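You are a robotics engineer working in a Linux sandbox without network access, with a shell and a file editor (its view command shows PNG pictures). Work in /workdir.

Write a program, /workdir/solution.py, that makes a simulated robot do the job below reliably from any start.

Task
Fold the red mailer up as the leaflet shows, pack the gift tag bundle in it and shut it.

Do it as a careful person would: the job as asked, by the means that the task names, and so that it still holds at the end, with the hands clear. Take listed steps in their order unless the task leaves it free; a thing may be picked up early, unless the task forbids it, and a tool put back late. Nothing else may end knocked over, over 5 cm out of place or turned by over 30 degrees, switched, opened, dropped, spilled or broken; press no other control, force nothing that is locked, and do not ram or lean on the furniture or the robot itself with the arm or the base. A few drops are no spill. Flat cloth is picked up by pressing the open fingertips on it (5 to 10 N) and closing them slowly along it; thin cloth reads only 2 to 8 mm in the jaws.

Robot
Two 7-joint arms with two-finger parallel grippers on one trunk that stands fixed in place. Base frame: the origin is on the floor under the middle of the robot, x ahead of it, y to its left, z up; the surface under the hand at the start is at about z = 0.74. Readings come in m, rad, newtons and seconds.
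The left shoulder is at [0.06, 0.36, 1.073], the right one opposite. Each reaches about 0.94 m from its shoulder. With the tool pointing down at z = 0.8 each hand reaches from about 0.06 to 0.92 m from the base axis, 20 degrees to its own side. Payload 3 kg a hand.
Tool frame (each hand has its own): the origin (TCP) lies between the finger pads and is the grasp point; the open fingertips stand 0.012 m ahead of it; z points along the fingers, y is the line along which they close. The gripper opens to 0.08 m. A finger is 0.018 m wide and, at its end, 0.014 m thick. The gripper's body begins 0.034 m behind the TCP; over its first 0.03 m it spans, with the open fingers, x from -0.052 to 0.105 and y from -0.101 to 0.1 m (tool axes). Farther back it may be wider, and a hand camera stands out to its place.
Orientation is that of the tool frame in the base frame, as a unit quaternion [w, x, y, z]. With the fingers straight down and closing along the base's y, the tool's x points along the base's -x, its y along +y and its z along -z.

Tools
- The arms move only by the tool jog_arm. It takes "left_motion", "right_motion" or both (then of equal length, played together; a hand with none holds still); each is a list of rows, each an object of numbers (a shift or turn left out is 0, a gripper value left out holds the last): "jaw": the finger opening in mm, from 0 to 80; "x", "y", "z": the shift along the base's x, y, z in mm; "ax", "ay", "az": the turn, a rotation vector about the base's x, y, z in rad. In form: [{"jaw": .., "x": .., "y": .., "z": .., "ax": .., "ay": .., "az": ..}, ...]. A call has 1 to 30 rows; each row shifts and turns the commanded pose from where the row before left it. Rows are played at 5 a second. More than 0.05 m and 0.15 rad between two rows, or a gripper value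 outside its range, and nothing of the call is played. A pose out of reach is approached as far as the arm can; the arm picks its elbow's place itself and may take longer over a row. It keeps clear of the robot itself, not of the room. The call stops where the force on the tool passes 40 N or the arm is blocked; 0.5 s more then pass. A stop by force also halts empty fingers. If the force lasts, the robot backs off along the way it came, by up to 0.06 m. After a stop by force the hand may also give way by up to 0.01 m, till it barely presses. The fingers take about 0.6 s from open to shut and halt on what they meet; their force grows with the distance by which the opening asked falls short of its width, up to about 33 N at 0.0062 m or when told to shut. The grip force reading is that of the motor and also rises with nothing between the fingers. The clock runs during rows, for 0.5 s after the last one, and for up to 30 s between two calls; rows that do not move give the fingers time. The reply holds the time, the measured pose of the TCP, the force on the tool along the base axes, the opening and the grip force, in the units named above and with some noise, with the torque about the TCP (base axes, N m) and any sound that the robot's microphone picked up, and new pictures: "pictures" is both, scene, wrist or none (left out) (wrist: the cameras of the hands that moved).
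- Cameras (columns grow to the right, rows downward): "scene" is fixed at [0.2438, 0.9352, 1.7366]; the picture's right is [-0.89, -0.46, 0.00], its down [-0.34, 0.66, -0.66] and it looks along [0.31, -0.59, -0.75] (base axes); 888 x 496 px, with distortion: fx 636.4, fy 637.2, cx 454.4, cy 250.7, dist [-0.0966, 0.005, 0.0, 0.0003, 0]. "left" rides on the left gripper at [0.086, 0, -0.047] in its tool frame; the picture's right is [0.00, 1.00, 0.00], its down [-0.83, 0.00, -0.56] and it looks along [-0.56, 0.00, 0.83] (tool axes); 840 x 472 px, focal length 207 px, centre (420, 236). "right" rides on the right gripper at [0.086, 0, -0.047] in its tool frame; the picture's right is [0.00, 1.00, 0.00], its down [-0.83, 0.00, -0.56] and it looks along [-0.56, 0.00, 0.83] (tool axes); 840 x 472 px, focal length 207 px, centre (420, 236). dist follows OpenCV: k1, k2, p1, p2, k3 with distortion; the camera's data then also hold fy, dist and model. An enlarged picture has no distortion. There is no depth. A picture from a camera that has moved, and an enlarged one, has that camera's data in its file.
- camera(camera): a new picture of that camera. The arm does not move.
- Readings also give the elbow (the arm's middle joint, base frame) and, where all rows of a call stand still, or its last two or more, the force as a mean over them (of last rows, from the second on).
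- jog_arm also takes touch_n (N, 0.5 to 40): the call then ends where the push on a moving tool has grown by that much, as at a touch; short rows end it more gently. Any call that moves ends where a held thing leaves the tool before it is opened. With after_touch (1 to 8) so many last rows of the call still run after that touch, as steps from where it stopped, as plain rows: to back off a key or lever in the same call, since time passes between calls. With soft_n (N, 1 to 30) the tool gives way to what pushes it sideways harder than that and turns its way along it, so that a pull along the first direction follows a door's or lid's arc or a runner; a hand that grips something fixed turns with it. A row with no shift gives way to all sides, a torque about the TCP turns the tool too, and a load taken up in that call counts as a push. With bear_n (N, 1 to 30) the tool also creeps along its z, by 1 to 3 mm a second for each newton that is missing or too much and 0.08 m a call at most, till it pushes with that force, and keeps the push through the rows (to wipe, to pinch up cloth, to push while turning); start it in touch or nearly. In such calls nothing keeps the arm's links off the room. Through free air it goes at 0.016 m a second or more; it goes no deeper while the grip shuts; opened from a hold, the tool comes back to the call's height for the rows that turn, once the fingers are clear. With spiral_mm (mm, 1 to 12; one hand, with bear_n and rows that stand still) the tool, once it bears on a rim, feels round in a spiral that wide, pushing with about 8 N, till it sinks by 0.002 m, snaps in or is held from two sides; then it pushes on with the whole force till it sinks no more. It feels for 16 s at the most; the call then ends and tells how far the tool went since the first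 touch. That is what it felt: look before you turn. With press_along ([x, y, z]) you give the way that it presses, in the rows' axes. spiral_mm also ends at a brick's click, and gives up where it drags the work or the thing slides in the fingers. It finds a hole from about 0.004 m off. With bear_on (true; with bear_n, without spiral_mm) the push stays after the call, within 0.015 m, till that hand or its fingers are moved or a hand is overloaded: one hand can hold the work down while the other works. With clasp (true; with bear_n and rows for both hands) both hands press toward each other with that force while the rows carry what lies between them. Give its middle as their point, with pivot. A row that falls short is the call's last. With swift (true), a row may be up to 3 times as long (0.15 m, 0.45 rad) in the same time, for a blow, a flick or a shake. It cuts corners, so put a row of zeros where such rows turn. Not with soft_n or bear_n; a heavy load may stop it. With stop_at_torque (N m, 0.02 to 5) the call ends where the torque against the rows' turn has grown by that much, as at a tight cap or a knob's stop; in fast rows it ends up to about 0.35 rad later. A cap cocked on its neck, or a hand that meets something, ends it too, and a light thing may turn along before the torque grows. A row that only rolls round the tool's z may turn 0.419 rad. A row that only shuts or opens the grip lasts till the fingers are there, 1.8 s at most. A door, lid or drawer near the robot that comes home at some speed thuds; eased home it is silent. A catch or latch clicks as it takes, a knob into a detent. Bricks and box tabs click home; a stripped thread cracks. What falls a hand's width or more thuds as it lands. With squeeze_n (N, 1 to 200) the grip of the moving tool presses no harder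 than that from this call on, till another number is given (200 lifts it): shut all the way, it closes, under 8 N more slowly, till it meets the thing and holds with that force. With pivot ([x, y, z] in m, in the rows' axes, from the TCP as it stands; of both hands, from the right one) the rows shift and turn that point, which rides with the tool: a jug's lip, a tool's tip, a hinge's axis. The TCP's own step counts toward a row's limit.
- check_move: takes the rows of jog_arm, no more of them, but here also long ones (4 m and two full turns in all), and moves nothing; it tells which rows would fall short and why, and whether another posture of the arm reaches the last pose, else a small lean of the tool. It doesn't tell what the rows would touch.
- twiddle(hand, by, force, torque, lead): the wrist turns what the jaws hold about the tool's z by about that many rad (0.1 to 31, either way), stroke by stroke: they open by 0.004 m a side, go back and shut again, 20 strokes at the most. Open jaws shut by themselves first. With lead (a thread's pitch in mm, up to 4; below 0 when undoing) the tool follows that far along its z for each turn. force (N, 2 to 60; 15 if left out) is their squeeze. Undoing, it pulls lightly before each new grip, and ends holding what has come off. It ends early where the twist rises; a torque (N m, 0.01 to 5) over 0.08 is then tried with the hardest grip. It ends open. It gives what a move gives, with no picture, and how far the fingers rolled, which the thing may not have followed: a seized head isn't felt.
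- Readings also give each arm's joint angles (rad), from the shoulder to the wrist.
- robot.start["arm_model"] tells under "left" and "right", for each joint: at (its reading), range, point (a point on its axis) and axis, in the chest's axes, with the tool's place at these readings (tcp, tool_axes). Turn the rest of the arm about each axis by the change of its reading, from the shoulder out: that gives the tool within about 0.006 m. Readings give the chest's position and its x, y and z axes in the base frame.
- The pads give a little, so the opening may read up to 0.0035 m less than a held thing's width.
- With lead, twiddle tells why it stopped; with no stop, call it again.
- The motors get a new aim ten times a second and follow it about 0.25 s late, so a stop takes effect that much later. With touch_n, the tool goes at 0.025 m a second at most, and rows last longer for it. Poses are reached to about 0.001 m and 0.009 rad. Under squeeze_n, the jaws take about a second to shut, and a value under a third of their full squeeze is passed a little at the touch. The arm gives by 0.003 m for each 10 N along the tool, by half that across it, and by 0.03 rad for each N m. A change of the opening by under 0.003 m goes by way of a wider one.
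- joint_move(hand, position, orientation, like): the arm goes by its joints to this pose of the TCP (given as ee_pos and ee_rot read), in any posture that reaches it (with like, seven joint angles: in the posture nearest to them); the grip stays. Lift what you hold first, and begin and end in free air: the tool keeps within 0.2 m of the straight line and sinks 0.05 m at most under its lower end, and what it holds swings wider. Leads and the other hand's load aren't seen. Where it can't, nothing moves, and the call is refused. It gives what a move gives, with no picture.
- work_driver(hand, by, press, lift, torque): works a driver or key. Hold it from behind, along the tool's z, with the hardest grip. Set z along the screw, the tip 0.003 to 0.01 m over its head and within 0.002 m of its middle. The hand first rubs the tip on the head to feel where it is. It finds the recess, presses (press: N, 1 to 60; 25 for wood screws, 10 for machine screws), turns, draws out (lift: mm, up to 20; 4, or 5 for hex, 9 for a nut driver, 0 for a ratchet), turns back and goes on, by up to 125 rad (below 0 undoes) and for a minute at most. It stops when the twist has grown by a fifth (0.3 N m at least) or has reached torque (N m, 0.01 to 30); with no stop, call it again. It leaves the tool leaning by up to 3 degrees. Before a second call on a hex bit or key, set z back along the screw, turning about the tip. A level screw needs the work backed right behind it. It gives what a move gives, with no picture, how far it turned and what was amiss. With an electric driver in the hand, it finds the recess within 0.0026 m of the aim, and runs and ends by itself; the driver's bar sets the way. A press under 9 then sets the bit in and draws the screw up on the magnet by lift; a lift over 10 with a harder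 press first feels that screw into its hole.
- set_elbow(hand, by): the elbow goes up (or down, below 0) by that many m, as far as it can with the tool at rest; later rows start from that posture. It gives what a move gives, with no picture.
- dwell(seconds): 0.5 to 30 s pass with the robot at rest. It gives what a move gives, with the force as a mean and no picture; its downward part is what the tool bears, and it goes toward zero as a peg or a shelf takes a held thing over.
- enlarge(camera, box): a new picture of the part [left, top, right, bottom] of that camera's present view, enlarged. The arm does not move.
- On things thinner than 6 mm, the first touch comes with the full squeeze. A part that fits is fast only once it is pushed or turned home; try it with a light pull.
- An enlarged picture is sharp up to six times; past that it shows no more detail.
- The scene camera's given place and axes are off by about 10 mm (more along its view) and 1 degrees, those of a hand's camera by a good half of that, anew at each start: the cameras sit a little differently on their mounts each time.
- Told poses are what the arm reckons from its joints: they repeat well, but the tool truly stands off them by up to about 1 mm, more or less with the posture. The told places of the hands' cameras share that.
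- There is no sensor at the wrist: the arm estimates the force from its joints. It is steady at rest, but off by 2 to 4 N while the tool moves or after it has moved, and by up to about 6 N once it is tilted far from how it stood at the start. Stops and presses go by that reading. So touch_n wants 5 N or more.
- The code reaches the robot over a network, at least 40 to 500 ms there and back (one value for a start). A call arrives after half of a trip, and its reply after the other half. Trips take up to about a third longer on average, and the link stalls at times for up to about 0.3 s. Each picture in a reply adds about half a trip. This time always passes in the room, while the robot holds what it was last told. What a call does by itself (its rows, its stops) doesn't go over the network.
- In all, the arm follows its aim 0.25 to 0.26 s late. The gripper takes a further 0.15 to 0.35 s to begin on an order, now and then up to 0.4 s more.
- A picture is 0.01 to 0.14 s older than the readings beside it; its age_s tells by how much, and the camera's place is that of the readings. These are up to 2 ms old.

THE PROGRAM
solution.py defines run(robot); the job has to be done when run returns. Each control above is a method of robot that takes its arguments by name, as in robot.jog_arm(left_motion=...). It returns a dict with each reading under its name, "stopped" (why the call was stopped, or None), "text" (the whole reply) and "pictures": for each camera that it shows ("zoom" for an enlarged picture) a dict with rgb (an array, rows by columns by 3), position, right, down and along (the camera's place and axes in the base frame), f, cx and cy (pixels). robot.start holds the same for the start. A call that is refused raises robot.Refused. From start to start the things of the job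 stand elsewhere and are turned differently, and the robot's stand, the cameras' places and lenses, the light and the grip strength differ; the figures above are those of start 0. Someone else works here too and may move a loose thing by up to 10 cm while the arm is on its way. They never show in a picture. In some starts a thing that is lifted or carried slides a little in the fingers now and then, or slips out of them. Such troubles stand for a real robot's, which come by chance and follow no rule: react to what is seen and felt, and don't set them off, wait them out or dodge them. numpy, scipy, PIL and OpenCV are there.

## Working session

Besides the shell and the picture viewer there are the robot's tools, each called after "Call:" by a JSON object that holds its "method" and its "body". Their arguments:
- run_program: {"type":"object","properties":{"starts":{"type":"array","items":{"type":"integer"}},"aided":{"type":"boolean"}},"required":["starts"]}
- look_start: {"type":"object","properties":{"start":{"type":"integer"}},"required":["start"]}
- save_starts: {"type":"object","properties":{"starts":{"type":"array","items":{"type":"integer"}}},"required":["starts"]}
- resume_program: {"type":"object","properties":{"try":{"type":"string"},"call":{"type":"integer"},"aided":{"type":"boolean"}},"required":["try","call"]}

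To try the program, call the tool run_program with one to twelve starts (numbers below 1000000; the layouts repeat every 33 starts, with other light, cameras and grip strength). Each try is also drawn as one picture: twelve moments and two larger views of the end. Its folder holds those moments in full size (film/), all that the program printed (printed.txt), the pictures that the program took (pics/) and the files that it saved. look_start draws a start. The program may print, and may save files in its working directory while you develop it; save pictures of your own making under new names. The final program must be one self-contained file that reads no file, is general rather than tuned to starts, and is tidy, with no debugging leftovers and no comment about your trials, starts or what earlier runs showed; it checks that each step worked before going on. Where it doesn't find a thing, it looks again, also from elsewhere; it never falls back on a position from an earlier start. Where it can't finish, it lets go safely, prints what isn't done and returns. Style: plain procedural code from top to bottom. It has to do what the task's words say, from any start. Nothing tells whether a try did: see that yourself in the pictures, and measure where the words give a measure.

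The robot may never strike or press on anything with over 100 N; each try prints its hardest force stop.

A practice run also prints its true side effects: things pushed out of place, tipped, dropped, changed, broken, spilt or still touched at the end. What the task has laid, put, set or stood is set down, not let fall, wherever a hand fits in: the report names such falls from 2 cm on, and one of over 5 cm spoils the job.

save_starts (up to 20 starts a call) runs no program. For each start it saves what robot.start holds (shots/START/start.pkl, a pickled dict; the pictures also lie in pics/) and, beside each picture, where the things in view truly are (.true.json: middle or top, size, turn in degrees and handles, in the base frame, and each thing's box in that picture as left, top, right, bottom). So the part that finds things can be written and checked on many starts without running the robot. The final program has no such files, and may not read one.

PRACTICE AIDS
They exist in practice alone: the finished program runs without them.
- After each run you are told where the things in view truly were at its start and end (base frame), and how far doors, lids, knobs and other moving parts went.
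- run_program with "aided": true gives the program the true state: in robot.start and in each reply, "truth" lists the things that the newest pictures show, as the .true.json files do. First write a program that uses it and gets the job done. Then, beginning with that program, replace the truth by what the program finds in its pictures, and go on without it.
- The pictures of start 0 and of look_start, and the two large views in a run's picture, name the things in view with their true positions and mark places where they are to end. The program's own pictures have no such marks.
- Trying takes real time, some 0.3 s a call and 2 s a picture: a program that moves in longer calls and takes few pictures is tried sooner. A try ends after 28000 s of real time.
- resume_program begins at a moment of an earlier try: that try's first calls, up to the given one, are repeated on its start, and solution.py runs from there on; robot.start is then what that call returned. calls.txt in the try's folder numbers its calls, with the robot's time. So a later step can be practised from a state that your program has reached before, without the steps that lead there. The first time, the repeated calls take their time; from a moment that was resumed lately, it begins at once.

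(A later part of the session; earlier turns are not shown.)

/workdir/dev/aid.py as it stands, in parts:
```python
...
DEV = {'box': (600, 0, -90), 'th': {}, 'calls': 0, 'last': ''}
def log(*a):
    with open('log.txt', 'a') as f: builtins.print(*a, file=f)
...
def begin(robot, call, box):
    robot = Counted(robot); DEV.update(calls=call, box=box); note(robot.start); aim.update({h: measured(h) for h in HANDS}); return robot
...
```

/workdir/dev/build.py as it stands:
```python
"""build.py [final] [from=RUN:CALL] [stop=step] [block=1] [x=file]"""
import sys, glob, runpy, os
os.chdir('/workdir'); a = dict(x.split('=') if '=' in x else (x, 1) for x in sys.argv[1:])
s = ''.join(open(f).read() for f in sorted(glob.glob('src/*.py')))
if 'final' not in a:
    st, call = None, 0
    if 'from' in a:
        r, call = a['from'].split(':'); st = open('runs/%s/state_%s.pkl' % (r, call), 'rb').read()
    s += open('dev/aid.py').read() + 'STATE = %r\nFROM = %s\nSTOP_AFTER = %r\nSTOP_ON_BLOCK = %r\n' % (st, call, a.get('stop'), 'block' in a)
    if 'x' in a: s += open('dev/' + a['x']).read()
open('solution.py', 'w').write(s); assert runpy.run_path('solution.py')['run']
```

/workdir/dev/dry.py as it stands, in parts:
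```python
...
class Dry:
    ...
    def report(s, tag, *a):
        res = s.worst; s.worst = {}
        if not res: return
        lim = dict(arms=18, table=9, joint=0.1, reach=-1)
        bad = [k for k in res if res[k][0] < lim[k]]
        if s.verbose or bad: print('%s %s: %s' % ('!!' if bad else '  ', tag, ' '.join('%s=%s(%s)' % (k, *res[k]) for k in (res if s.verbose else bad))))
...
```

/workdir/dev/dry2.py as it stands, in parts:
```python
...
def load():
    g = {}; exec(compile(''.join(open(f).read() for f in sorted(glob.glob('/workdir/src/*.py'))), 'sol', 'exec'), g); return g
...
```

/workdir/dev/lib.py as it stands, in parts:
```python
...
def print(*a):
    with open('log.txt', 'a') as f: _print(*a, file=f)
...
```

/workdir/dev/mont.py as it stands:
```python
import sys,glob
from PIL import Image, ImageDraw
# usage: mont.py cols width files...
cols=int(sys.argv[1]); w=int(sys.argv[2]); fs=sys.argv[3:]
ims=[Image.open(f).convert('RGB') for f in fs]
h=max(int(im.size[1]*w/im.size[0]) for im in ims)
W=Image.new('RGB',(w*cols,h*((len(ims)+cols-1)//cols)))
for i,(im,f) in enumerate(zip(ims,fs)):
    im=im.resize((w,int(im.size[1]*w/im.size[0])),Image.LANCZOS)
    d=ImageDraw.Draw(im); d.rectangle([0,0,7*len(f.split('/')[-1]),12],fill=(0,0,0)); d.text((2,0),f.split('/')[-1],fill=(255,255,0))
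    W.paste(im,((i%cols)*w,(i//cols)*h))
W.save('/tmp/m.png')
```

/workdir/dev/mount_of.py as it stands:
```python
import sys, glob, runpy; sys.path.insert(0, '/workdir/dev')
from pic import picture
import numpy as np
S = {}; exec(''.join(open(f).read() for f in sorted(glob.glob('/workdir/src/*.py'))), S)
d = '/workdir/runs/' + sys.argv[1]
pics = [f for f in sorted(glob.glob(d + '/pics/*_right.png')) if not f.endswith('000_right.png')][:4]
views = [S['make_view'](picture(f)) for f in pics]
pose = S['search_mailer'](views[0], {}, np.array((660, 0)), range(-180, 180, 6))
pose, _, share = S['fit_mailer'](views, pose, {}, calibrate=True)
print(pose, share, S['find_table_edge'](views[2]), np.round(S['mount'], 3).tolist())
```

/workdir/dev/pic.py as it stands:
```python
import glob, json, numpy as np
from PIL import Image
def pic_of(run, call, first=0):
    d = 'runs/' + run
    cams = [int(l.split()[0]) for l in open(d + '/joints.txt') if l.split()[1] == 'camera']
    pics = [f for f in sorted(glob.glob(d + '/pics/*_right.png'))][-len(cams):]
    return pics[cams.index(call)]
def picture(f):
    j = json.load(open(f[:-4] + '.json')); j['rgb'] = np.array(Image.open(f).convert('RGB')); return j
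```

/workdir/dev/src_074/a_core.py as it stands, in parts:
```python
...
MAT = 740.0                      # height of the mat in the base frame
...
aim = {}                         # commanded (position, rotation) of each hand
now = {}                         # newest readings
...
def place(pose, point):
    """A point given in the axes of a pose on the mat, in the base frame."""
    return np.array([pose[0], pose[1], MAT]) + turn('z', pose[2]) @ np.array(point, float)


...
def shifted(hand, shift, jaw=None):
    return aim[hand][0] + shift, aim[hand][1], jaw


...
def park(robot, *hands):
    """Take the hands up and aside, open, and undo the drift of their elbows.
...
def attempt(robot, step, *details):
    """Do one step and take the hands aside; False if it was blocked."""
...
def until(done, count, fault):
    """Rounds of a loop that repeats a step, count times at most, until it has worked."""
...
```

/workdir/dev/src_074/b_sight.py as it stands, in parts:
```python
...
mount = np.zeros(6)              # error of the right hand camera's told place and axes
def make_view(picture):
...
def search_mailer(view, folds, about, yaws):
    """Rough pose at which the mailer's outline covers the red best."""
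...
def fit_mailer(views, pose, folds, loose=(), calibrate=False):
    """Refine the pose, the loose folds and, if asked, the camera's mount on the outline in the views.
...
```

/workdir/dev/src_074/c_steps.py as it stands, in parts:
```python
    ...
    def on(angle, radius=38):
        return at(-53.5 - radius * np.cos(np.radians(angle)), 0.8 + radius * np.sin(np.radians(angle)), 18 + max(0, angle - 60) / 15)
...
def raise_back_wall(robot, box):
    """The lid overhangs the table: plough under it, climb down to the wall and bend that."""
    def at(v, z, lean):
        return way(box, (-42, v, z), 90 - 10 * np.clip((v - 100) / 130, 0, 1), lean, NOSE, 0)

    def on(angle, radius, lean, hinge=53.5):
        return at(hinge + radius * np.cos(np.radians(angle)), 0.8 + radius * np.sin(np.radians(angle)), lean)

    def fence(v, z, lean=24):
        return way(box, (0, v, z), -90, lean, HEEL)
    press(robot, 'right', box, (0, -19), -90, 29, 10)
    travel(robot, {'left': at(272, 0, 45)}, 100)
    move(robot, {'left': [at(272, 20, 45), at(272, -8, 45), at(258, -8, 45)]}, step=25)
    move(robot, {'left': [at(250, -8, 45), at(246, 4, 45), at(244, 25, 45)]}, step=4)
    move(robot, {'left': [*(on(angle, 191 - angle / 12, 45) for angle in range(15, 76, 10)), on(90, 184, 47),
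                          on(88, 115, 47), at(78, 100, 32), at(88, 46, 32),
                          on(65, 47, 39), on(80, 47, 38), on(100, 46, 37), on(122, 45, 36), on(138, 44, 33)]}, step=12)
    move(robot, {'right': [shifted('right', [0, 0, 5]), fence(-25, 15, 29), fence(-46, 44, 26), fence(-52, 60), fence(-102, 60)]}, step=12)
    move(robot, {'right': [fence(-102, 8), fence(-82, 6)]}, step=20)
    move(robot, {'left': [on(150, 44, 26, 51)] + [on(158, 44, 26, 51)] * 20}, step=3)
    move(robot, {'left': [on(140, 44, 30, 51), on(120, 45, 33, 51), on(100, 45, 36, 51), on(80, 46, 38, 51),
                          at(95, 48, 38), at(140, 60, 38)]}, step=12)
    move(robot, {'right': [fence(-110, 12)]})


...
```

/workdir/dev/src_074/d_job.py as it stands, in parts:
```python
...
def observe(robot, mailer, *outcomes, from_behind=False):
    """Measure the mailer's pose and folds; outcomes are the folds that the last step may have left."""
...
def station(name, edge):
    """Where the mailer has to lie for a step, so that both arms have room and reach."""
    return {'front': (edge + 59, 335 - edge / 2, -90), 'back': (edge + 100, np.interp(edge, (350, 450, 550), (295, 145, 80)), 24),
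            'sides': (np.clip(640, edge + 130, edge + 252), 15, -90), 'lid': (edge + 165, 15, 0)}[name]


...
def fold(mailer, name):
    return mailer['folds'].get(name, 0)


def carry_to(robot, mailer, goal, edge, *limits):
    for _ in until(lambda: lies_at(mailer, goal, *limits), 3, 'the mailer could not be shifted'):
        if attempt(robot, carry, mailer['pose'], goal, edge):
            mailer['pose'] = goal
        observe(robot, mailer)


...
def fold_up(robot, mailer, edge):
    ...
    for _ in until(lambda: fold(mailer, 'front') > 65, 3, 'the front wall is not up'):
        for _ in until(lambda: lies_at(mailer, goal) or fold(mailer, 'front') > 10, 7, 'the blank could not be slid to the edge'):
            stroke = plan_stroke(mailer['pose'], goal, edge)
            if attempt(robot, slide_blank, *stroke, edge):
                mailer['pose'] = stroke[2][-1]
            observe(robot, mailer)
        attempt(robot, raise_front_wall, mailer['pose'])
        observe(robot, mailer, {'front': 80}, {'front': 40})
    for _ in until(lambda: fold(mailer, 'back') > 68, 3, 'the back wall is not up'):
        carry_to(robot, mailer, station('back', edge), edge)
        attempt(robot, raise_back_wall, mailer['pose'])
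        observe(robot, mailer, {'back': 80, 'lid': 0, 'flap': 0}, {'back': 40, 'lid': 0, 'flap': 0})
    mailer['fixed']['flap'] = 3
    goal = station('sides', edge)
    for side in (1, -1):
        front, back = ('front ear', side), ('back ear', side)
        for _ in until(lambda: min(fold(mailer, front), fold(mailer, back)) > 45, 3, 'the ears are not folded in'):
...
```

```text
truly, parts that move: red mailer left lid wing turns from 90 (shut) to 0 (open) degrees: 0 at the start, 0 to 172 on the way, 100.9 at the end; red mailer tuck flap turns from 90 (shut) to 0 (open) degrees: -0 at the start, -0.8 to 114.9 on the way, 87.9 at the end; red mailer left front ear turns from 90 (shut) to 0 (open) degrees: -0 at the start, -71.6 to 157.8 on the way, 89.5 at the end; red mailer lid turns from 90 (shut) to 0 (open) degrees: -0 at the start, -34.6 to 91.5 on the way, 91.5 at the end; red mailer left back ear turns from 90 (shut) to 0 (open) degrees: 0 at the start, -27.5 to 152.5 on the way, 89.5 at the end; red mailer back wall turns from 90 (shut) to 0 (open) degrees: -0 at the start, -0.1 to 152.8 on the way, 90.7 at the end; red mailer front wall turns from 90 (shut) to 0 (open) degrees: 0 at the start, 0 to 161.1 on the way, 89.7 at the end; red mailer right lid wing turns from 90 (shut) to 0 (open) degrees: 0 at the start, -1.4 to 172 on the way, 100.8 at the end
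The mailer is folded, packed and shut.

start 143: the program ran to its end; ended at 798 s after 369 calls; force stops 1, the hardest at 40 N; side effects: none; picture: runs/075_start143/film.png
truly, at the start (base frame, m): red mailer middle [0.524, -0.088, 0.741], turned -20.0 degrees; gift tag bundle middle [0.628, -0.337, 0.751], turned -155.0 degrees; red mailer inside top [0.526, -0.084, 0.742], turned -20.0 degrees; red mailer left back ear middle [0.451, 0.021, 0.741], turned to 0.0 degrees (shut 90.0, open 0.0); red mailer left lid wing middle [0.489, 0.093, 0.741], turned to 0.0 degrees (shut 90.0, open 0.0); red mailer back wall middle [0.552, -0.014, 0.741], turned to -0.0 degrees (shut 90.0, open 0.0); red mailer lid middle [0.579, 0.058, 0.741], turned to -0.0 degrees (shut 90.0, open 0.0); red mailer left outer wall middle [0.42, -0.05, 0.741], turned to -0.0 degrees (shut 90.0, open 0.0); red mailer left wall top middle [0.395, -0.04, 0.741], turned to -0.0 degrees (shut 90.0, open 0.0); red mailer left inner wall middle [0.37, -0.031, 0.741], turned to -0.0 degrees (shut 90.0, open 0.0); red mailer tuck flap middle [0.605, 0.128, 0.741], turned to -0.0 degrees (shut 90.0, open 0.0); red mailer right lid wing middle [0.669, 0.027, 0.741], turned to 0.0 degrees (shut 90.0, open 0.0); red mailer left front ear middle [0.398, -0.123, 0.741], turned to -0.0 degrees (shut 90.0, open 0.0); red mailer right back ear middle [0.651, -0.053, 0.741], turned to 0.0 degrees (shut 90.0, open 0.0); red mailer front wall middle [0.497, -0.161, 0.741], turned to 0.0 degrees (shut 90.0, open 0.0); red mailer right outer wall middle [0.629, -0.127, 0.741], turned to -0.0 degrees (shut 90.0, open 0.0)
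truly, at the end (base frame, m): red mailer middle [0.561, 0.012, 0.741], turned 0.0 degrees; gift tag bundle middle [0.563, 0.012, 0.753], turned -88.0 degrees; red mailer inside top [0.561, 0.016, 0.742], turned 0.0 degrees; brush tree middle [0.612, 0.685, 0.78], turned -90.0 degrees; brush tree middle [0.697, 0.675, 0.78], turned -90.0 degrees; lamp post middle [0.517, 0.705, 0.778], turned -90.0 degrees; red mailer front wall middle [0.561, -0.042, 0.766], turned to 90.2 degrees (shut 90.0, open 0.0); red mailer tuck flap middle [0.561, -0.04, 0.765], turned to 87.4 degrees (shut 90.0, open 0.0); little snowman middle [0.497, 0.795, 0.77], turned -90.0 degrees; red mailer right front ear middle [0.645, -0.019, 0.764], turned to 89.5 degrees (shut 90.0, open 0.0); reindeer hind leg middle [0.602, -0.64, 0.754], turned -90.0 degrees; red mailer right wall top middle [0.645, 0.012, 0.791], turned to 87.6 degrees (shut 90.0, open 0.0); red mailer lid middle [0.561, 0.013, 0.789], turned to 92.0 degrees (shut 90.0, open 0.0); red mailer right lid wing middle [0.636, 0.011, 0.771], turned to 98.9 degrees (shut 90.0, open 0.0); red mailer right inner wall middle [0.642, 0.012, 0.767], turned to 91.8 degrees (shut 90.0, open 0.0); red mailer right outer wall middle [0.647, 0.012, 0.766], turned to 89.5 degrees (shut 90.0, open 0.0)
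truly, parts that move: red mailer left back ear turns from 90 (shut) to 0 (open) degrees: 0 at the start, -29 to 151.6 on the way, 89.5 at the end; red mailer left lid wing turns from 90 (shut) to 0 (open) degrees: 0 at the start, 0 to 172 on the way, 99.3 at the end; red mailer back wall turns from 90 (shut) to 0 (open) degrees: -0 at the start, -0.1 to 153.3 on the way, 90.3 at the end; red mailer lid turns from 90 (shut) to 0 (open) degrees: -0 at the start, -35.7 to 92 on the way, 92 at the end; red mailer left outer wall turns from 90 (shut) to 0 (open) degrees: -0 at the start, -0 to 90.5 on the way, 89.5 at the end; red mailer left wall top turns from 90 (shut) to 0 (open) degrees: -0 at the start, -0 to 101.3 on the way, 87.9 at the end; red mailer left inner wall turns from 90 (shut) to 0 (open) degrees: -0 at the start, -0 to 107.6 on the way, 91.3 at the end; red mailer tuck flap turns from 90 (shut) to 0 (open) degrees: -0 at the start, -0.8 to 117.5 on the way, 87.4 at the end
The mailer is folded, packed and shut.
```

```bash
cd /workdir; cat > dev/durs.py <<'EOF'
import sys
r, a, b = sys.argv[1], int(sys.argv[2]), int(sys.argv[3]); t0 = 0; out = []
for l in open('/workdir/runs/%s/calls.txt' % r):
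    p = l.split()
    if not p[0].isdigit(): continue
    n, t = int(p[0]), float(p[1])
    if a <= n <= b: out.append('%d:%s' % (n, 'CAM' if p[3] == 'camera' else '%.1f%s' % (t - t0, 'J' if p[3] == 'joint_move' else '')))
    t0 = t
print(r, ' '.join(out))
EOF
python dev/durs.py 075_start125 55 135; python dev/durs.py 075_start129 55 135; python dev/durs.py 075_start126 55 125; python dev/durs.py 075_start140 55 110
```

```text
075_start125 55:0.9 56:0.9 57:1.3 58:0.7 59:0.8 60:0.8 61:1.6 62:1.7 63:1.8 64:0.7 65:1.4 66:1.6 67:1.5 68:1.2 69:1.1 70:1.5 71:3.6 72:2.4 73:1.6 74:2.5 75:3.1 76:1.3J 77:1.2J 78:3.9 79:CAM 80:4.5 81:CAM 82:3.1 83:2.4 84:2.1 85:2.0 86:0.8 87:0.8 88:0.8 89:0.7 90:1.6 91:1.6 92:1.4 93:1.3 94:1.6 95:1.6 96:1.6 97:1.5 98:1.0 99:2.8 100:3.8 101:3.1 102:CAM 103:3.3 104:4.4 105:1.3 106:1.8 107:3.6 108:1.8 109:5.3 110:4.8 111:3.4 112:2.0 113:4.3 114:1.9J 115:2.9 116:CAM 117:3.4 118:3.5 119:3.2 120:1.2 121:6.5 122:1.8 123:1.8 124:4.9 125:1.3J 126:3.6 127:CAM 128:3.9 129:3.6 130:1.5 131:2.0 132:2.5 133:2.0 134:3.0 135:6.6
075_start129 55:2.0 56:2.6 57:1.6J 58:3.0 59:CAM 60:4.0 61:3.7 62:1.5 63:2.0 64:0.8 65:0.8 66:0.8 67:0.8 68:1.6 69:1.6 70:1.6 71:1.6 72:1.6 73:1.9 74:1.6 75:1.6 76:1.5 77:1.7 78:1.0 79:2.7 80:2.4 81:3.7 82:CAM 83:4.0 84:3.4 85:1.4 86:2.0 87:0.8 88:0.8 89:0.8 90:0.8 91:1.4 92:1.1 93:2.0 94:3.2 95:3.8 96:CAM 97:3.9 98:4.2 99:1.4 100:1.8 101:4.3 102:1.9 103:5.4 104:4.8 105:3.4 106:2.0 107:4.4 108:1.6J 109:3.0 110:CAM 111:3.5 112:3.6 113:3.0 114:1.1 115:5.6 116:2.0 117:2.0 118:4.7 119:1.4J 120:3.6 121:CAM 122:3.9 123:3.6 124:1.4 125:2.0 126:2.6 127:2.1 128:3.1 129:6.6 130:4.4 131:3.2 132:1.6 133:5.9 134:3.8 135:0.8
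075_start126 55:0.8 56:0.8 57:0.8 58:0.7 59:1.2 60:1.0 61:2.0 62:2.4 63:3.0 64:CAM 65:3.1 66:4.2 67:1.4 68:1.8 69:2.9 70:1.8 71:5.4 72:4.8 73:3.4 74:2.0 75:4.3 76:1.4J 77:3.0 78:CAM 79:3.4 80:3.0 81:3.2 82:1.2 83:5.8 84:2.0 85:1.7 86:4.9 87:1.3J 88:3.0 89:CAM 90:3.2 91:3.0 92:1.3 93:2.0 94:2.6 95:2.0 96:2.9 97:6.6 98:4.4 99:3.2 100:1.6 101:6.8 102:3.8 103:0.9 104:2.9 105:4.0 106:4.4J 107:3.0 108:CAM 109:3.5 110:4.8 111:3.2 112:1.1 113:6.0 114:2.2 115:1.8 116:2.4 117:2.4 118:CAM 119:3.2 120:3.0 121:3.3 122:1.2 123:3.1 124:1.6 125:4.6
075_start140 55:4.9 56:1.8 57:2.3 58:3.4 59:2.4 60:5.8 61:5.3 62:4.0 63:2.4 64:4.6 65:1.9J 66:2.8 67:CAM 68:3.4 69:3.5 70:3.7 71:1.4 72:6.2 73:2.5 74:2.2 75:5.2 76:1.9J 77:3.4 78:CAM 79:3.7 80:3.5 81:1.8 82:2.4 83:2.8 84:2.4 85:3.4 86:7.0 87:4.9 88:3.6 89:2.0 90:7.5 91:4.1 92:1.5 93:2.3 94:1.8 95:4.6J 96:2.4J 97:3.5 98:CAM 99:4.3 100:5.3 101:3.6 102:1.5 103:6.1 104:2.4 105:2.3 106:3.6 107:2.6J 108:2.8 109:CAM 110:3.6
```

```bash
cd /workdir; python dev/durs.py 075_start125 128 175; python dev/durs.py 075_start129 122 170; cat > dev/picat.py <<'EOF'
import sys, glob
def picat(r, call):
    cams = [int(l.split()[0]) for l in open('/workdir/runs/%s/calls.txt' % r) if l.split()[-1] == 'camera']
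    return sorted(glob.glob('/workdir/runs/%s/pics/*_right.png' % r))[-len(cams):][cams.index(call)]
if __name__ == '__main__': print(' '.join(picat(sys.argv[1], int(c)) for c in sys.argv[2:]))
EOF
python dev/mount_of.py 075_start125; python dev/mount_of.py 075_start129
```

```text
075_start125 128:3.9 129:3.6 130:1.5 131:2.0 132:2.5 133:2.0 134:3.0 135:6.6 136:4.3 137:3.2 138:1.6 139:5.8 140:3.8 141:0.9 142:2.0 143:3.8 144:3.6 145:CAM 146:1.9 147:CAM 148:4.3 149:5.3 150:3.2 151:1.0 152:6.4 153:2.5 154:1.8 155:2.4 156:2.5 157:CAM 158:3.0 159:3.7 160:3.5 161:1.0 162:2.5 163:1.6 164:3.8 165:3.6 166:4.3 167:2.6 168:2.2 169:2.0 170:3.7 171:1.9J 172:2.4 173:CAM 174:4.8 175:2.6
075_start129 122:3.9 123:3.6 124:1.4 125:2.0 126:2.6 127:2.1 128:3.1 129:6.6 130:4.4 131:3.2 132:1.6 133:5.9 134:3.8 135:0.8 136:2.0 137:3.7 138:4.4 139:CAM 140:2.5 141:CAM 142:2.5 143:CAM 144:3.1 145:CAM 146:4.4 147:5.5 148:3.2 149:1.0 150:6.0 151:2.2 152:2.6 153:2.4 154:1.2J 155:3.2 156:CAM 157:3.8 158:3.8 159:4.3 160:1.0 161:3.2 162:1.6 163:3.8 164:3.6 165:4.0 166:2.8 167:2.3 168:1.8 169:3.1 170:1.9J
(np.float64(586.3260126758443), np.float64(177.9726846900606), np.float64(8.650540544605576)) 0.9972862957937585 348.78894027266534 [-1.083, 2.82, 8.582, 0.331, 0.357, -0.408]
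(np.float64(633.1254489616042), np.float64(129.71552605570258), np.float64(-160.76763824724776)) 0.9856584093872229 397.66859631120246 [-1.779, 1.744, -1.364, 0.413, 0.357, 0.085]
```

```bash
cd /workdir; python dev/mont.py 3 560 $(python dev/picat.py 075_start125 127 145 147) $(python dev/picat.py 075_start129 121 139 145)
```

```text
(no output)
```

View /tmp/m.png

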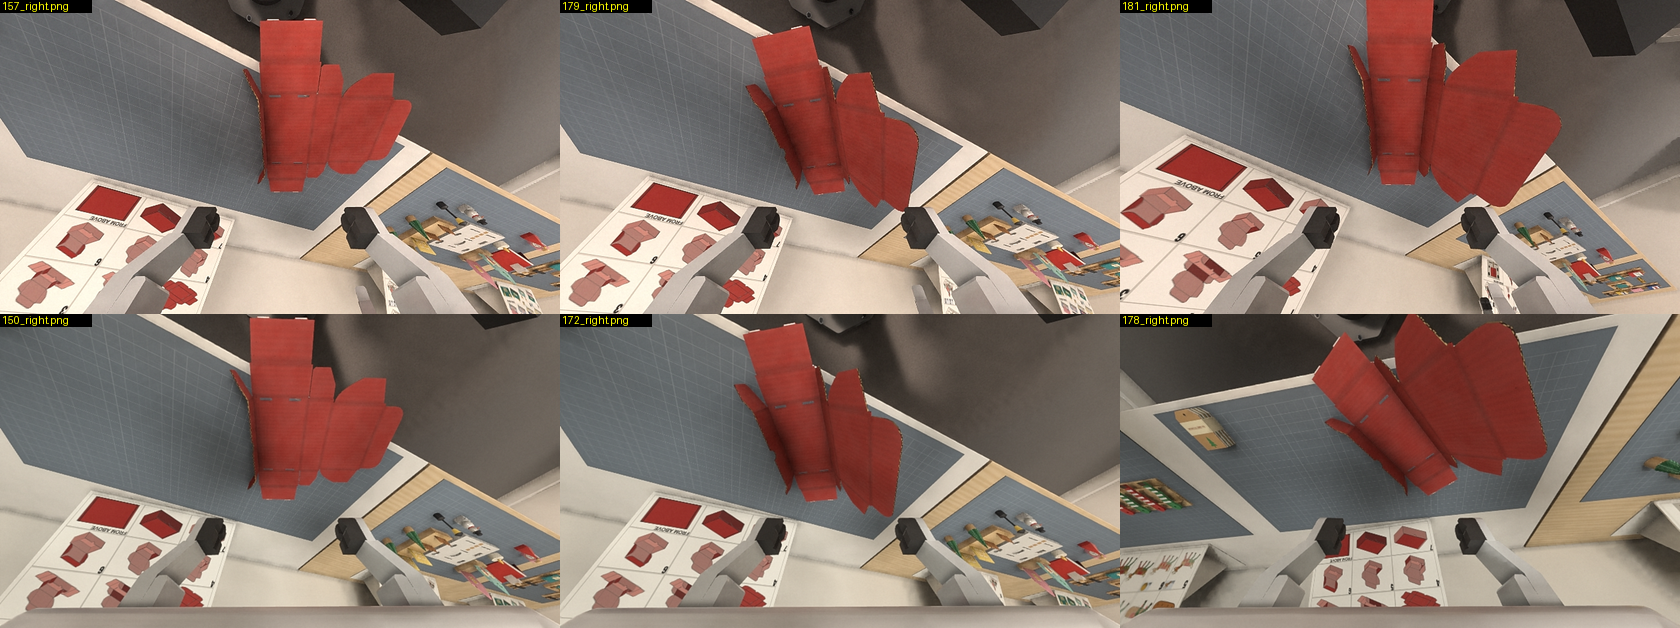

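```bash
cd /workdir; cat > dev/x11.py <<'EOF'
CASES = {127: ((448.8, 295, 24), 348.8, [-1.083, 2.82, 8.582, 0.331, 0.357, -0.408]), 121: ((497.7, 223, 24), 397.7, [-1.779, 1.744, -1.364, 0.413, 0.357, 0.085])}
def setup(robot):
    call = 127 if robot.start['right_ee_pos'][1] > 0.26 else 121
    log('* start', robot.start['right_ee_pos'], robot.start['t'], call)
    pose, edge, mount[:] = CASES[call]; robot = begin(robot, call, pose); DEV['edge'] = edge
    view = make_view(now['pictures']['right']); folds = {'front': 88}
    rough = search_mailer(view, folds, np.array(pose[:2]), pose[2] + np.arange(-120, 121, 6))
    pose, folds, share = fit_mailer([view], rough, folds, ['front']); mailer = dict(pose=pose, folds=folds, fixed={}); report(mailer, 'first')
    park(robot, 'right')
    return robot, mailer, edge
def run(robot):
    robot, mailer, edge = setup(robot)
    attempt(robot, raise_back_wall, mailer['pose'])
    observe(robot, mailer, {'back': 80, 'lid': 0, 'flap': 0}, {'back': 40, 'lid': 0, 'flap': 0})
EOF
python - <<'EOF'
import json,sys
sys.path.insert(0,'dev')
from picat import picat
for r,c in (('075_start125',127),('075_start129',121)): print(json.load(open(picat(r,c)[:-4]+'.json'))['position'])
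EOF
python dev/durs.py 075_start125 124 130; python dev/build.py x=x11.py; sed -n '/^def fit_mailer/,/^def find_table/p' src/b_sight.py | head -60
```

```text
[0.3302, 0.2236, 1.0408]
[0.3938, 0.1771, 1.0402]
075_start125 124:4.9 125:1.3J 126:3.6 127:CAM 128:3.9 129:3.6 130:1.5
def fit_mailer(views, pose, folds, loose=(), calibrate=False):
    """Refine the pose, the loose folds and, if asked, the camera's mount on the outline in the views.

    Returns the pose, the folds and the share of the outline that was found where the model has it.
    """
    start = np.array([*pose, *(folds[name] for name in loose), *(mount if calibrate else ())], float)
    slack = np.array([50, 50, 20] + [8] * len(loose) + [4, 4, 4, 0.5, 0.5, 0.5] * calibrate)

    def unpack(values):
        return panel_corners(values[:3], {**folds, **dict(zip(loose, values[3:]))}), values[-6:] if calibrate else mount

    def misses(values):
        corners, error = unpack(values)
        points = RIM @ np.vstack(corners)
        return np.concatenate([((project(view, points[index], error) - seen) * normal).sum(1)
                               for view, (index, normal, seen, _) in zip(views, matches)] + [(values - start) / slack])
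    values = start
    for reach in (20, 14, 9, 6, 4, 3):
        matches = [match_outline(view, *unpack(values), reach) for view in views]
        values = least_squares(misses, values, loss='cauchy', f_scale=reach / 5, x_scale=slack, max_nfev=8).x
    if calibrate:
        mount[:] = values[-6:]
    share = (abs(misses(values)[:-len(start)]) < 1.5).sum() / max(40, sum(match[3] for match in matches))
    return (values[0], values[1], wrap(values[2])), {**folds, **dict(zip(loose, values[3:]))}, share


def steps_across(view, axis, within):
    """Rise in brightness along x (axis 0) or y (axis 1) that runs straight across a part of GRID."""
    light = np.where(within & (from_above(view, 'red') == 0), from_above(view, 'light'), np.nan)
    rise = np.ma.masked_invalid(np.roll(light, -2, axis) - np.roll(light, 2, axis))
    return np.where(rise.count(1 - axis) > 40, np.ma.median(rise, 1 - axis).filled(0), 0)


def find_table_edge(view):
```

```bash
cd /workdir; sed -i "s/call = 127 if robot.start\['right_ee_pos'\]\[1\] > 0.26 else 121/call = 127 if robot.start['pictures']['right']['position'][1] > 0.2 else 121/" dev/x11.py; python dev/build.py x=x11.py
```

```text
(no output)
```

Call:
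{"method": "resume_program", "body": {"try": "075_start125", "call": 127, "aided": true}}

```text
start 125: the program ran to its end; ended at 305 s after 19 calls; force stops 9, the hardest at 40 N; side effects: none; picture: runs/076_start125/film.png
truly, at the start (base frame, m): red mailer middle [0.586, 0.178, 0.741], turned 9.0 degrees; gift tag bundle middle [0.67, -0.147, 0.751], turned -121.0 degrees; red mailer inside top [0.585, 0.182, 0.742], turned 9.0 degrees; red mailer left back ear middle [0.469, 0.238, 0.741], turned to 0.0 degrees (shut 90.0, open 0.0); red mailer left lid wing middle [0.468, 0.32, 0.741], turned to 0.0 degrees (shut 90.0, open 0.0); red mailer back wall middle [0.574, 0.256, 0.741], turned to -0.0 degrees (shut 90.0, open 0.0); red mailer left outer wall middle [0.476, 0.161, 0.741], turned to -0.0 degrees (shut 90.0, open 0.0); red mailer left wall top middle [0.449, 0.157, 0.741], turned to 0.0 degrees (shut 90.0, open 0.0); red mailer lid middle [0.563, 0.332, 0.741], turned to -0.0 degrees (shut 90.0, open 0.0); red mailer left inner wall middle [0.423, 0.153, 0.741], turned to 0.0 degrees (shut 90.0, open 0.0); red mailer left front ear middle [0.492, 0.086, 0.741], turned to -0.0 degrees (shut 90.0, open 0.0); red mailer tuck flap middle [0.552, 0.406, 0.741], turned to -0.0 degrees (shut 90.0, open 0.0); red mailer front wall middle [0.598, 0.101, 0.741], turned to 0.0 degrees (shut 90.0, open 0.0); red mailer right back ear middle [0.68, 0.27, 0.741], turned to 0.0 degrees (shut 90.0, open 0.0); red mailer right lid wing middle [0.657, 0.348, 0.741], turned to 0.0 degrees (shut 90.0, open 0.0); red mailer right outer wall middle [0.696, 0.194, 0.741], turned to -0.0 degrees (shut 90.0, open 0.0)
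truly, at the end (base frame, m): red mailer middle [0.453, 0.287, 0.741], turned 25.0 degrees; gift tag bundle middle [0.408, -0.246, 0.751], turned 179.0 degrees; red mailer inside top [0.452, 0.29, 0.742], turned 25.0 degrees; red mailer right lid wing middle [0.507, 0.398, 0.842], turned to 0.2 degrees (shut 90.0, open 0.0); red mailer tuck flap middle [0.41, 0.381, 0.909], turned to -0.2 degrees (shut 90.0, open 0.0); red mailer right back ear middle [0.525, 0.385, 0.764], turned to -7.1 degrees (shut 90.0, open 0.0); reindeer hind leg middle [0.552, -0.489, 0.754], turned -90.0 degrees; red mailer right inner wall middle [0.603, 0.356, 0.741], turned to -0.0 degrees (shut 90.0, open 0.0); red mailer lid middle [0.421, 0.357, 0.84], turned to -14.5 degrees (shut 90.0, open 0.0); red mailer right wall top middle [0.579, 0.345, 0.741], turned to 0.0 degrees (shut 90.0, open 0.0); red mailer right outer wall middle [0.554, 0.333, 0.741], turned to 0.0 degrees (shut 90.0, open 0.0); red mailer right front ear middle [0.575, 0.272, 0.764], turned to -26.2 degrees (shut 90.0, open 0.0); red mailer back wall middle [0.43, 0.338, 0.766], turned to 83.7 degrees (shut 90.0, open 0.0); ribbed rest middle [0.552, -0.575, 0.746], turned 0.0 degrees; red mailer left lid wing middle [0.333, 0.318, 0.842], turned to 0.1 degrees (shut 90.0, open 0.0); brush tree middle [0.647, 0.825, 0.78], turned -90.0 degrees
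truly, parts that move: red mailer left back ear turns from 90 (shut) to 0 (open) degrees: 0 at the start, -21.8 to 1.2 on the way, -7.1 at the end; red mailer left lid wing turns from 90 (shut) to 0 (open) degrees: 0 at the start, 0 to 0.2 on the way, 0.1 at the end; red mailer back wall turns from 90 (shut) to 0 (open) degrees: -0 at the start, -0 to 150.2 on the way, 83.7 at the end; red mailer left outer wall turns from 90 (shut) to 0 (open) degrees: -0 at the start, -0 to 0.5 on the way, 0 at the end; red mailer left wall top turns from 90 (shut) to 0 (open) degrees: 0 at the start, 0 to 0 on the way, -0 at the end; red mailer lid turns from 90 (shut) to 0 (open) degrees: -0 at the start, -37.3 to 7.2 on the way, -14.5 at the end; red mailer left inner wall turns from 90 (shut) to 0 (open) degrees: 0 at the start, 0 to 0.1 on the way, 0 at the end; red mailer left front ear turns from 90 (shut) to 0 (open) degrees: -0 at the start, -61 to 0.1 on the way, -25.3 at the end
```

```bash
cd /workdir; cat runs/076_start125/log.txt | cut -c1-260; cut -c1-110 runs/076_start125/joints.txt | sed -n 5,14p
```

```text
* start [0.4079, 0.2578, 0.9928] 243.5 127
* first #127 t=244 [449.6 295.5 24.5] sh0.88 err[-0.8 -0.2 -0.5] front=89 | fwa=89 lfe=-28 rfe=-28
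  press:5 #130 t=252 R[0.1 -10.4 14.5] f[-1 -1 1] | fwa=89 lfe=-28 rfe=-28 [-1 -0 1] y-0 t0
  press:6 #131 t=254 R[-0.0 -10.4 6.3] f[-0 1 19] | fwa=84 lfe=-28 rfe=-28 [-1 -0 1] y-0 t0
  raise_back_wall:12 #133 t=260 L[-40.1 263.7 -15.2] f[2 0 -1] w0.0 R[0.1 -10.5 6.3] f[-0 0 19] | fwa=84 lfe=-28 rfe=-28 [-1 -0 1] y-0 t0
  raise_back_wall:13 #134 t=263 L[-40.2 250.6 17.6] f[2 2 -1] w0.0 R[0.0 -10.6 6.2] f[-0 1 19] | bwa=6 fwa=84 l=5 lfe=-28 rfe=-28 [-1 -0 1] y-0 t0
  raise_back_wall:14 #135 t=269 L[-41.0 62.3 131.5] f[4 1 1] w0.0 R[0.1 -10.6 6.3] f[2 2 19] | bwa=85 fwa=84 l=7 lfe=-28 rfe=-28 tf=1 [-1 -0 1] y-0 t0
  raise_back_wall:14 #136 t=274 L[-40.9 29.0 26.9] f[0 5 8] w0.0 R[0.1 -10.6 6.2] f[1 0 18] | bwa=138 fwa=84 l=-37 lbe=-1 lfe=-28 rbe=-1 rfe=-28 [-1 -0 1] y-0 t0
  raise_back_wall:17 #137 t=277 L[-40.9 27.8 25.0] f[1 2 2] w0.0 R[-1.0 -92.7 63.2] f[1 0 1] | bwa=137 fwa=81 l=-15 lbe=-1 lfe=-27 rbe=-1 rfe=-28 [-0 -4 1] y1 t0
  raise_back_wall:18 #138 t=279 L[-41.0 28.0 24.8] f[2 0 3] w0.0 R[0.0 -74.0 9.2] f[1 -3 0] | bwa=129 fwa=95 l=-14 lbe=-1 lfe=-25 rfe=-26 [-1 -12 1] y1 t0
  raise_back_wall:19 #139 t=284 L[-40.2 18.6 16.0] f[1 4 9] w0.0 R[-0.8 -73.0 9.7] f[1 -3 -0] | bwa=150 fwa=103 l=-27 lbe=-22 lfe=-25 rfe=-26 [0 -13 1] y1 t0
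  raise_back_wall:20 #140 t=288 L[-40.9 146.0 54.3] f[2 0 -0] w0.0 R[-0.7 -72.6 9.5] f[1 -1 -1] | bwa=84 fwa=89 l=-14 lbe=-7 lfe=-25 rfe=-26 [-0 -9 1] y1 t0
  raise_back_wall:22 #141 t=289 L[-40.8 146.0 54.0] f[3 1 -0] w0.0 R[-0.7 -101.2 15.0] f[0 -1 0] | bwa=84 fwa=89 l=-14 lbe=-7 lfe=-25 rfe=-26 [-0 -9 1] y1 t0
* seen #146 t=305 [454.3 287.1 24.8] sh0.75 err[-1.2 0.5 0.2] front=89 back=86 lid=-19 flap=5 | bwa=84 l=-14 rbe=-7 rfe=-26
132 jog_arm travel [-0.62, 0.1, -0.32, 2.7, 0.72, 1.05, -2.86] [0.56, 1.1, 0.51, 1.45, 0.08, 0.47, -1.3]
133 jog_arm raise_back_wall [-0.64, 0.48, -0.2, 2.59, 1.0, 0.9, -3.11] [0.56, 1.09, 0.51, 1.45, 0.08, 0.47, -1
134 jog_arm raise_back_wall [-0.61, 0.35, -0.2, 2.66, 0.96, 0.92, -3.04] [0.56, 1.09, 0.51, 1.45, 0.08, 0.47, 
135 jog_arm raise_back_wall [-0.25, -0.18, 0.02, 2.93, 1.4, 0.82, -2.59] [0.56, 1.09, 0.51, 1.45, 0.08, 0.47, 
136 jog_arm raise_back_wall [-0.1, 0.24, 0.17, 2.74, 1.82, 0.48, -2.87] [0.56, 1.1, 0.51, 1.45, 0.08, 0.47, -1
137 jog_arm raise_back_wall [-0.1, 0.24, 0.17, 2.74, 1.83, 0.48, -2.87] [0.45, 0.85, 0.48, 1.67, 0.1, 0.54, -1
138 jog_arm raise_back_wall [-0.1, 0.25, 0.17, 2.74, 1.83, 0.48, -2.88] [0.51, 0.99, 0.45, 1.58, 0.07, 0.49, -
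139 jog_arm raise_back_wall [-0.03, 0.29, 0.2, 2.69, 1.85, 0.33, -2.81] [0.51, 0.99, 0.45, 1.58, 0.07, 0.49, -
140 jog_arm raise_back_wall [-0.33, 0.09, -0.08, 2.86, 1.3, 0.7, -2.84] [0.52, 0.99, 0.45, 1.58, 0.07, 0.49, -
141 jog_arm raise_back_wall [-0.33, 0.09, -0.08, 2.86, 1.3, 0.7, -2.84] [0.45, 0.95, 0.47, 1.65, 0.07, 0.48, -
```

```bash
cd /workdir; cat > dev/x12.py <<'EOF'
CASES = {127: ((448.8, 295, 24), 348.8, [-1.083, 2.82, 8.582, 0.331, 0.357, -0.408]), 121: ((497.7, 223, 24), 397.7, [-1.779, 1.744, -1.364, 0.413, 0.357, 0.085])}
def setup(robot):
    call = 127 if robot.start['pictures']['right']['position'][1] > 0.2 else 121
    pose, edge, mount[:] = CASES[call]; robot = begin(robot, call, pose); DEV['edge'] = edge
    view = make_view(now['pictures']['right']); folds = {'front': 88}
    rough = search_mailer(view, folds, np.array(pose[:2]), pose[2] + np.arange(-120, 121, 6))
    pose, folds, share = fit_mailer([view], rough, folds, ['front']); mailer = dict(pose=pose, folds=folds, fixed={}); report(mailer, 'first')
    park(robot, 'right')
    return robot, mailer, edge
_move = move
def move(robot, ways, *a, **k):
    _move(robot, ways, *a, **k)
    if sys._getframe(1).f_code.co_name == 'raise_back_wall' and 'right' in ways and DEV.get('wait') and aim['right'][0][2] > MAT + 55:
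        for _ in range(DEV.pop('wait')): _move(robot, {'right': [shifted('right', 0)] * 3})
def run(robot):
    robot, mailer, edge = setup(robot); DEV['wait'] = 2
    for _ in until(lambda: fold(mailer, 'back') > 76, 3, 'the back wall is not up'):
        carry_to(robot, mailer, station('back', edge), edge)
        attempt(robot, raise_back_wall, mailer['pose'])
        observe(robot, mailer, {'back': 80, 'lid': 0, 'flap': 0}, {'back': 40, 'lid': 0, 'flap': 0})
EOF
python dev/build.py x=x12.py
```

```text
(no output)
```

Call:
{"method": "resume_program", "body": {"try": "075_start125", "call": 127, "aided": true}}

```text
start 125: the program ran to its end; ended at 307 s after 21 calls; force stops 0; side effects: none; picture: runs/077_start125/film.png
truly, at the start (base frame, m): red mailer middle [0.586, 0.178, 0.741], turned 9.0 degrees; gift tag bundle middle [0.67, -0.147, 0.751], turned -121.0 degrees; red mailer inside top [0.585, 0.182, 0.742], turned 9.0 degrees; red mailer left back ear middle [0.469, 0.238, 0.741], turned to 0.0 degrees (shut 90.0, open 0.0); red mailer left lid wing middle [0.468, 0.32, 0.741], turned to 0.0 degrees (shut 90.0, open 0.0); red mailer back wall middle [0.574, 0.256, 0.741], turned to -0.0 degrees (shut 90.0, open 0.0); red mailer left outer wall middle [0.476, 0.161, 0.741], turned to -0.0 degrees (shut 90.0, open 0.0); red mailer left wall top middle [0.449, 0.157, 0.741], turned to 0.0 degrees (shut 90.0, open 0.0); red mailer lid middle [0.563, 0.332, 0.741], turned to -0.0 degrees (shut 90.0, open 0.0); red mailer left inner wall middle [0.423, 0.153, 0.741], turned to 0.0 degrees (shut 90.0, open 0.0); red mailer left front ear middle [0.492, 0.086, 0.741], turned to -0.0 degrees (shut 90.0, open 0.0);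 red mailer tuck flap middle [0.552, 0.406, 0.741], turned to -0.0 degrees (shut 90.0, open 0.0); red mailer front wall middle [0.598, 0.101, 0.741], turned to 0.0 degrees (shut 90.0, open 0.0); red mailer right back ear middle [0.68, 0.27, 0.741], turned to 0.0 degrees (shut 90.0, open 0.0); red mailer right lid wing middle [0.657, 0.348, 0.741], turned to 0.0 degrees (shut 90.0, open 0.0); red mailer right outer wall middle [0.696, 0.194, 0.741], turned to -0.0 degrees (shut 90.0, open 0.0)
truly, at the end (base frame, m): red mailer middle [0.453, 0.287, 0.741], turned 25.0 degrees; gift tag bundle middle [0.408, -0.246, 0.751], turned 179.0 degrees; red mailer inside top [0.451, 0.291, 0.742], turned 25.0 degrees; red mailer right lid wing middle [0.51, 0.392, 0.843], turned to 0.2 degrees (shut 90.0, open 0.0); red mailer tuck flap middle [0.414, 0.371, 0.912], turned to -0.4 degrees (shut 90.0, open 0.0); red mailer right back ear middle [0.524, 0.386, 0.764], turned to -12.6 degrees (shut 90.0, open 0.0); reindeer hind leg middle [0.552, -0.489, 0.754], turned -90.0 degrees; red mailer right inner wall middle [0.603, 0.357, 0.741], turned to 0.0 degrees (shut 90.0, open 0.0); red mailer lid middle [0.423, 0.351, 0.841], turned to -14.2 degrees (shut 90.0, open 0.0); red mailer right wall top middle [0.579, 0.345, 0.741], turned to 0.1 degrees (shut 90.0, open 0.0); red mailer right outer wall middle [0.554, 0.334, 0.741], turned to 0.0 degrees (shut 90.0, open 0.0); reindeer foreleg middle [0.552, -0.547, 0.754], turned -90.0 degrees; red mailer right front ear middle [0.575, 0.271, 0.763], turned to -27.6 degrees (shut 90.0, open 0.0); red mailer back wall middle [0.43, 0.337, 0.766], turned to 87.4 degrees (shut 90.0, open 0.0); ribbed rest middle [0.552, -0.575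, 0.746], turned 0.0 degrees; reindeer hind leg middle [0.552, -0.603, 0.754], turned -90.0 degrees
truly, parts that move: red mailer left back ear turns from 90 (shut) to 0 (open) degrees: 0 at the start, -31.4 to 0.5 on the way, -12.6 at the end; red mailer left lid wing turns from 90 (shut) to 0 (open) degrees: 0 at the start, 0 to 0.2 on the way, 0.2 at the end; red mailer back wall turns from 90 (shut) to 0 (open) degrees: -0 at the start, -0.1 to 153.9 on the way, 87.4 at the end; red mailer left outer wall turns from 90 (shut) to 0 (open) degrees: -0 at the start, -0 to 0.1 on the way, 0.1 at the end; red mailer left wall top turns from 90 (shut) to 0 (open) degrees: 0 at the start, 0 to 0 on the way, -0 at the end; red mailer lid turns from 90 (shut) to 0 (open) degrees: -0 at the start, -37 to 7.3 on the way, -14.2 at the end; red mailer left inner wall turns from 90 (shut) to 0 (open) degrees: 0 at the start, 0 to 0.1 on the way, 0 at the end; red mailer left front ear turns from 90 (shut) to 0 (open) degrees: -0 at the start, -28.2 to -0 on the way, -27.2 at the end
```

```bash
cd /workdir; tail -n +7 runs/077_start125/log.txt | sed 's/ [lr][fb]e=-\?[0-9]*//g; s/raise_back_wall/rbw/' | cut -c1-200
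```

```text
  rbw:14 #136 t=273 L[-41.2 28.9 27.1] f[-0 6 8] w0.0 R[0.1 -10.8 6.4] f[2 1 17] | bwa=138 fwa=83 l=-37 [-1 -0 1] y-0 t0
  rbw:17 #137 t=276 L[-40.9 27.3 25.2] f[2 1 2] w0.0 R[-0.9 -92.0 63.1] f[1 -0 1] | bwa=140 fwa=85 l=-15 [-1 -3 1] y-0 t0
  rbw:17 #138 t=278 L[-41.0 27.4 25.1] f[1 1 2] w0.0 R[-0.8 -92.2 63.0] f[1 -1 1] | bwa=140 fwa=85 l=-15 [-1 -3 1] y-0 t0
  rbw:17 #139 t=279 L[-41.0 27.5 25.1] f[1 1 3] w0.0 R[-0.8 -92.2 63.0] f[1 -1 2] | bwa=140 fwa=85 l=-15 [-1 -3 1] y-0 t0
  rbw:18 #140 t=280 L[-41.0 27.4 25.1] f[1 1 3] w0.0 R[-0.4 -73.4 9.4] f[1 0 -1] | bwa=139 fwa=85 l=-15 [-1 -3 1] y-0 t0
  rbw:19 #141 t=286 L[-40.6 17.9 16.8] f[1 3 13] w0.0 R[-0.7 -73.3 9.3] f[0 -0 -1] | bwa=154 fwa=85 l=-29 [-0 -7 1] y1 t0
  rbw:20 #142 t=290 L[-40.7 146.1 53.8] f[4 -0 -1] w0.0 R[-0.5 -73.3 9.4] f[0 -1 -1] | bwa=87 fwa=85 l=-14 [-0 -9 1] y1 t0
  rbw:22 #143 t=291 L[-40.7 145.9 53.7] f[3 1 -0] w0.0 R[-0.5 -100.8 14.5] f[0 -0 -1] | bwa=87 fwa=85 l=-14 [-0 -9 1] y1 t0
* seen #148 t=306 [454.3 286.7 24.9] sh0.69 err[-1.1 0.8 0.1] front=86 back=90 lid=-18 flap=3 | bwa=87 l=-14
```

```bash
cd /workdir; python - <<'EOF'
s = open('src/c_steps.py').read()
s = s.replace("on(122, 45, 36), on(138, 44, 33)]}, step=12)", "on(122, 45, 36), on(143, 44, 33)]}, step=12)")
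old = s[s.index("    move(robot, {'right': [shifted('right', [0, 0, 5]), fence(-25"):s.index("    move(robot, {'left': [on(150, 44, 26, 51)]")]
new = """    move(robot, {'right': [shifted('right', [0, 0, 5]), fence(-25, 15, 29), fence(-46, 44, 26), fence(-52, 60),
                           fence(-150, 60), fence(-150, 8), fence(-82, 6)]}, step=12)
"""
s = s.replace(old, new)
s = s.replace('''    """The lid overhangs the table: plough under it, climb down to the wall and bend that."""''',
 '''    """The lid overhangs the table: plough under it, climb down to the wall and bend that.

    The hand that holds the floor has to make room for the last push; it then fences the front wall,
    coming from far out in case the sprung wall has shoved the mailer forward.
    """''')
open('src/c_steps.py', 'w').write(s)
s = open('src/d_job.py').read()
s = s.replace("fold(mailer, 'back') > 68", "fold(mailer, 'back') > 76")
open('src/d_job.py', 'w').write(s)
s = open('dev/x12.py').read()
s = s[:s.index('_move = move')] + '''
def run(robot):
    robot, mailer, edge = setup(robot); off = OFF
    for _ in until(lambda: fold(mailer, 'back') > 76, 3, 'the back wall is not up'):
        carry_to(robot, mailer, station('back', edge), edge)
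        p = mailer['pose']; attempt(robot, raise_back_wall, (*place(p, (0, off, 0))[:2], p[2])); off = 0
        observe(robot, mailer, {'back': 80, 'lid': 0, 'flap': 0}, {'back': 40, 'lid': 0, 'flap': 0})
OFF = 6
'''
open('dev/x12.py', 'w').write(s)
EOF
python dev/build.py x=x12.py; cat > dev/rbw.sh <<'EOF'
d=$(ls -d /workdir/runs/*_start* | tail -1); echo $d; grep -v "press:\|:1[567] #" $d/log.txt | tail -n +2 | sed 's/ [lr][fb]e=-\?[0-9]*//g; s/raise_back_wall/rbw/; s/ t=[0-9]*//; s/ w0.0//' | cut -c1-170
EOF
```

```text
(no output)
```

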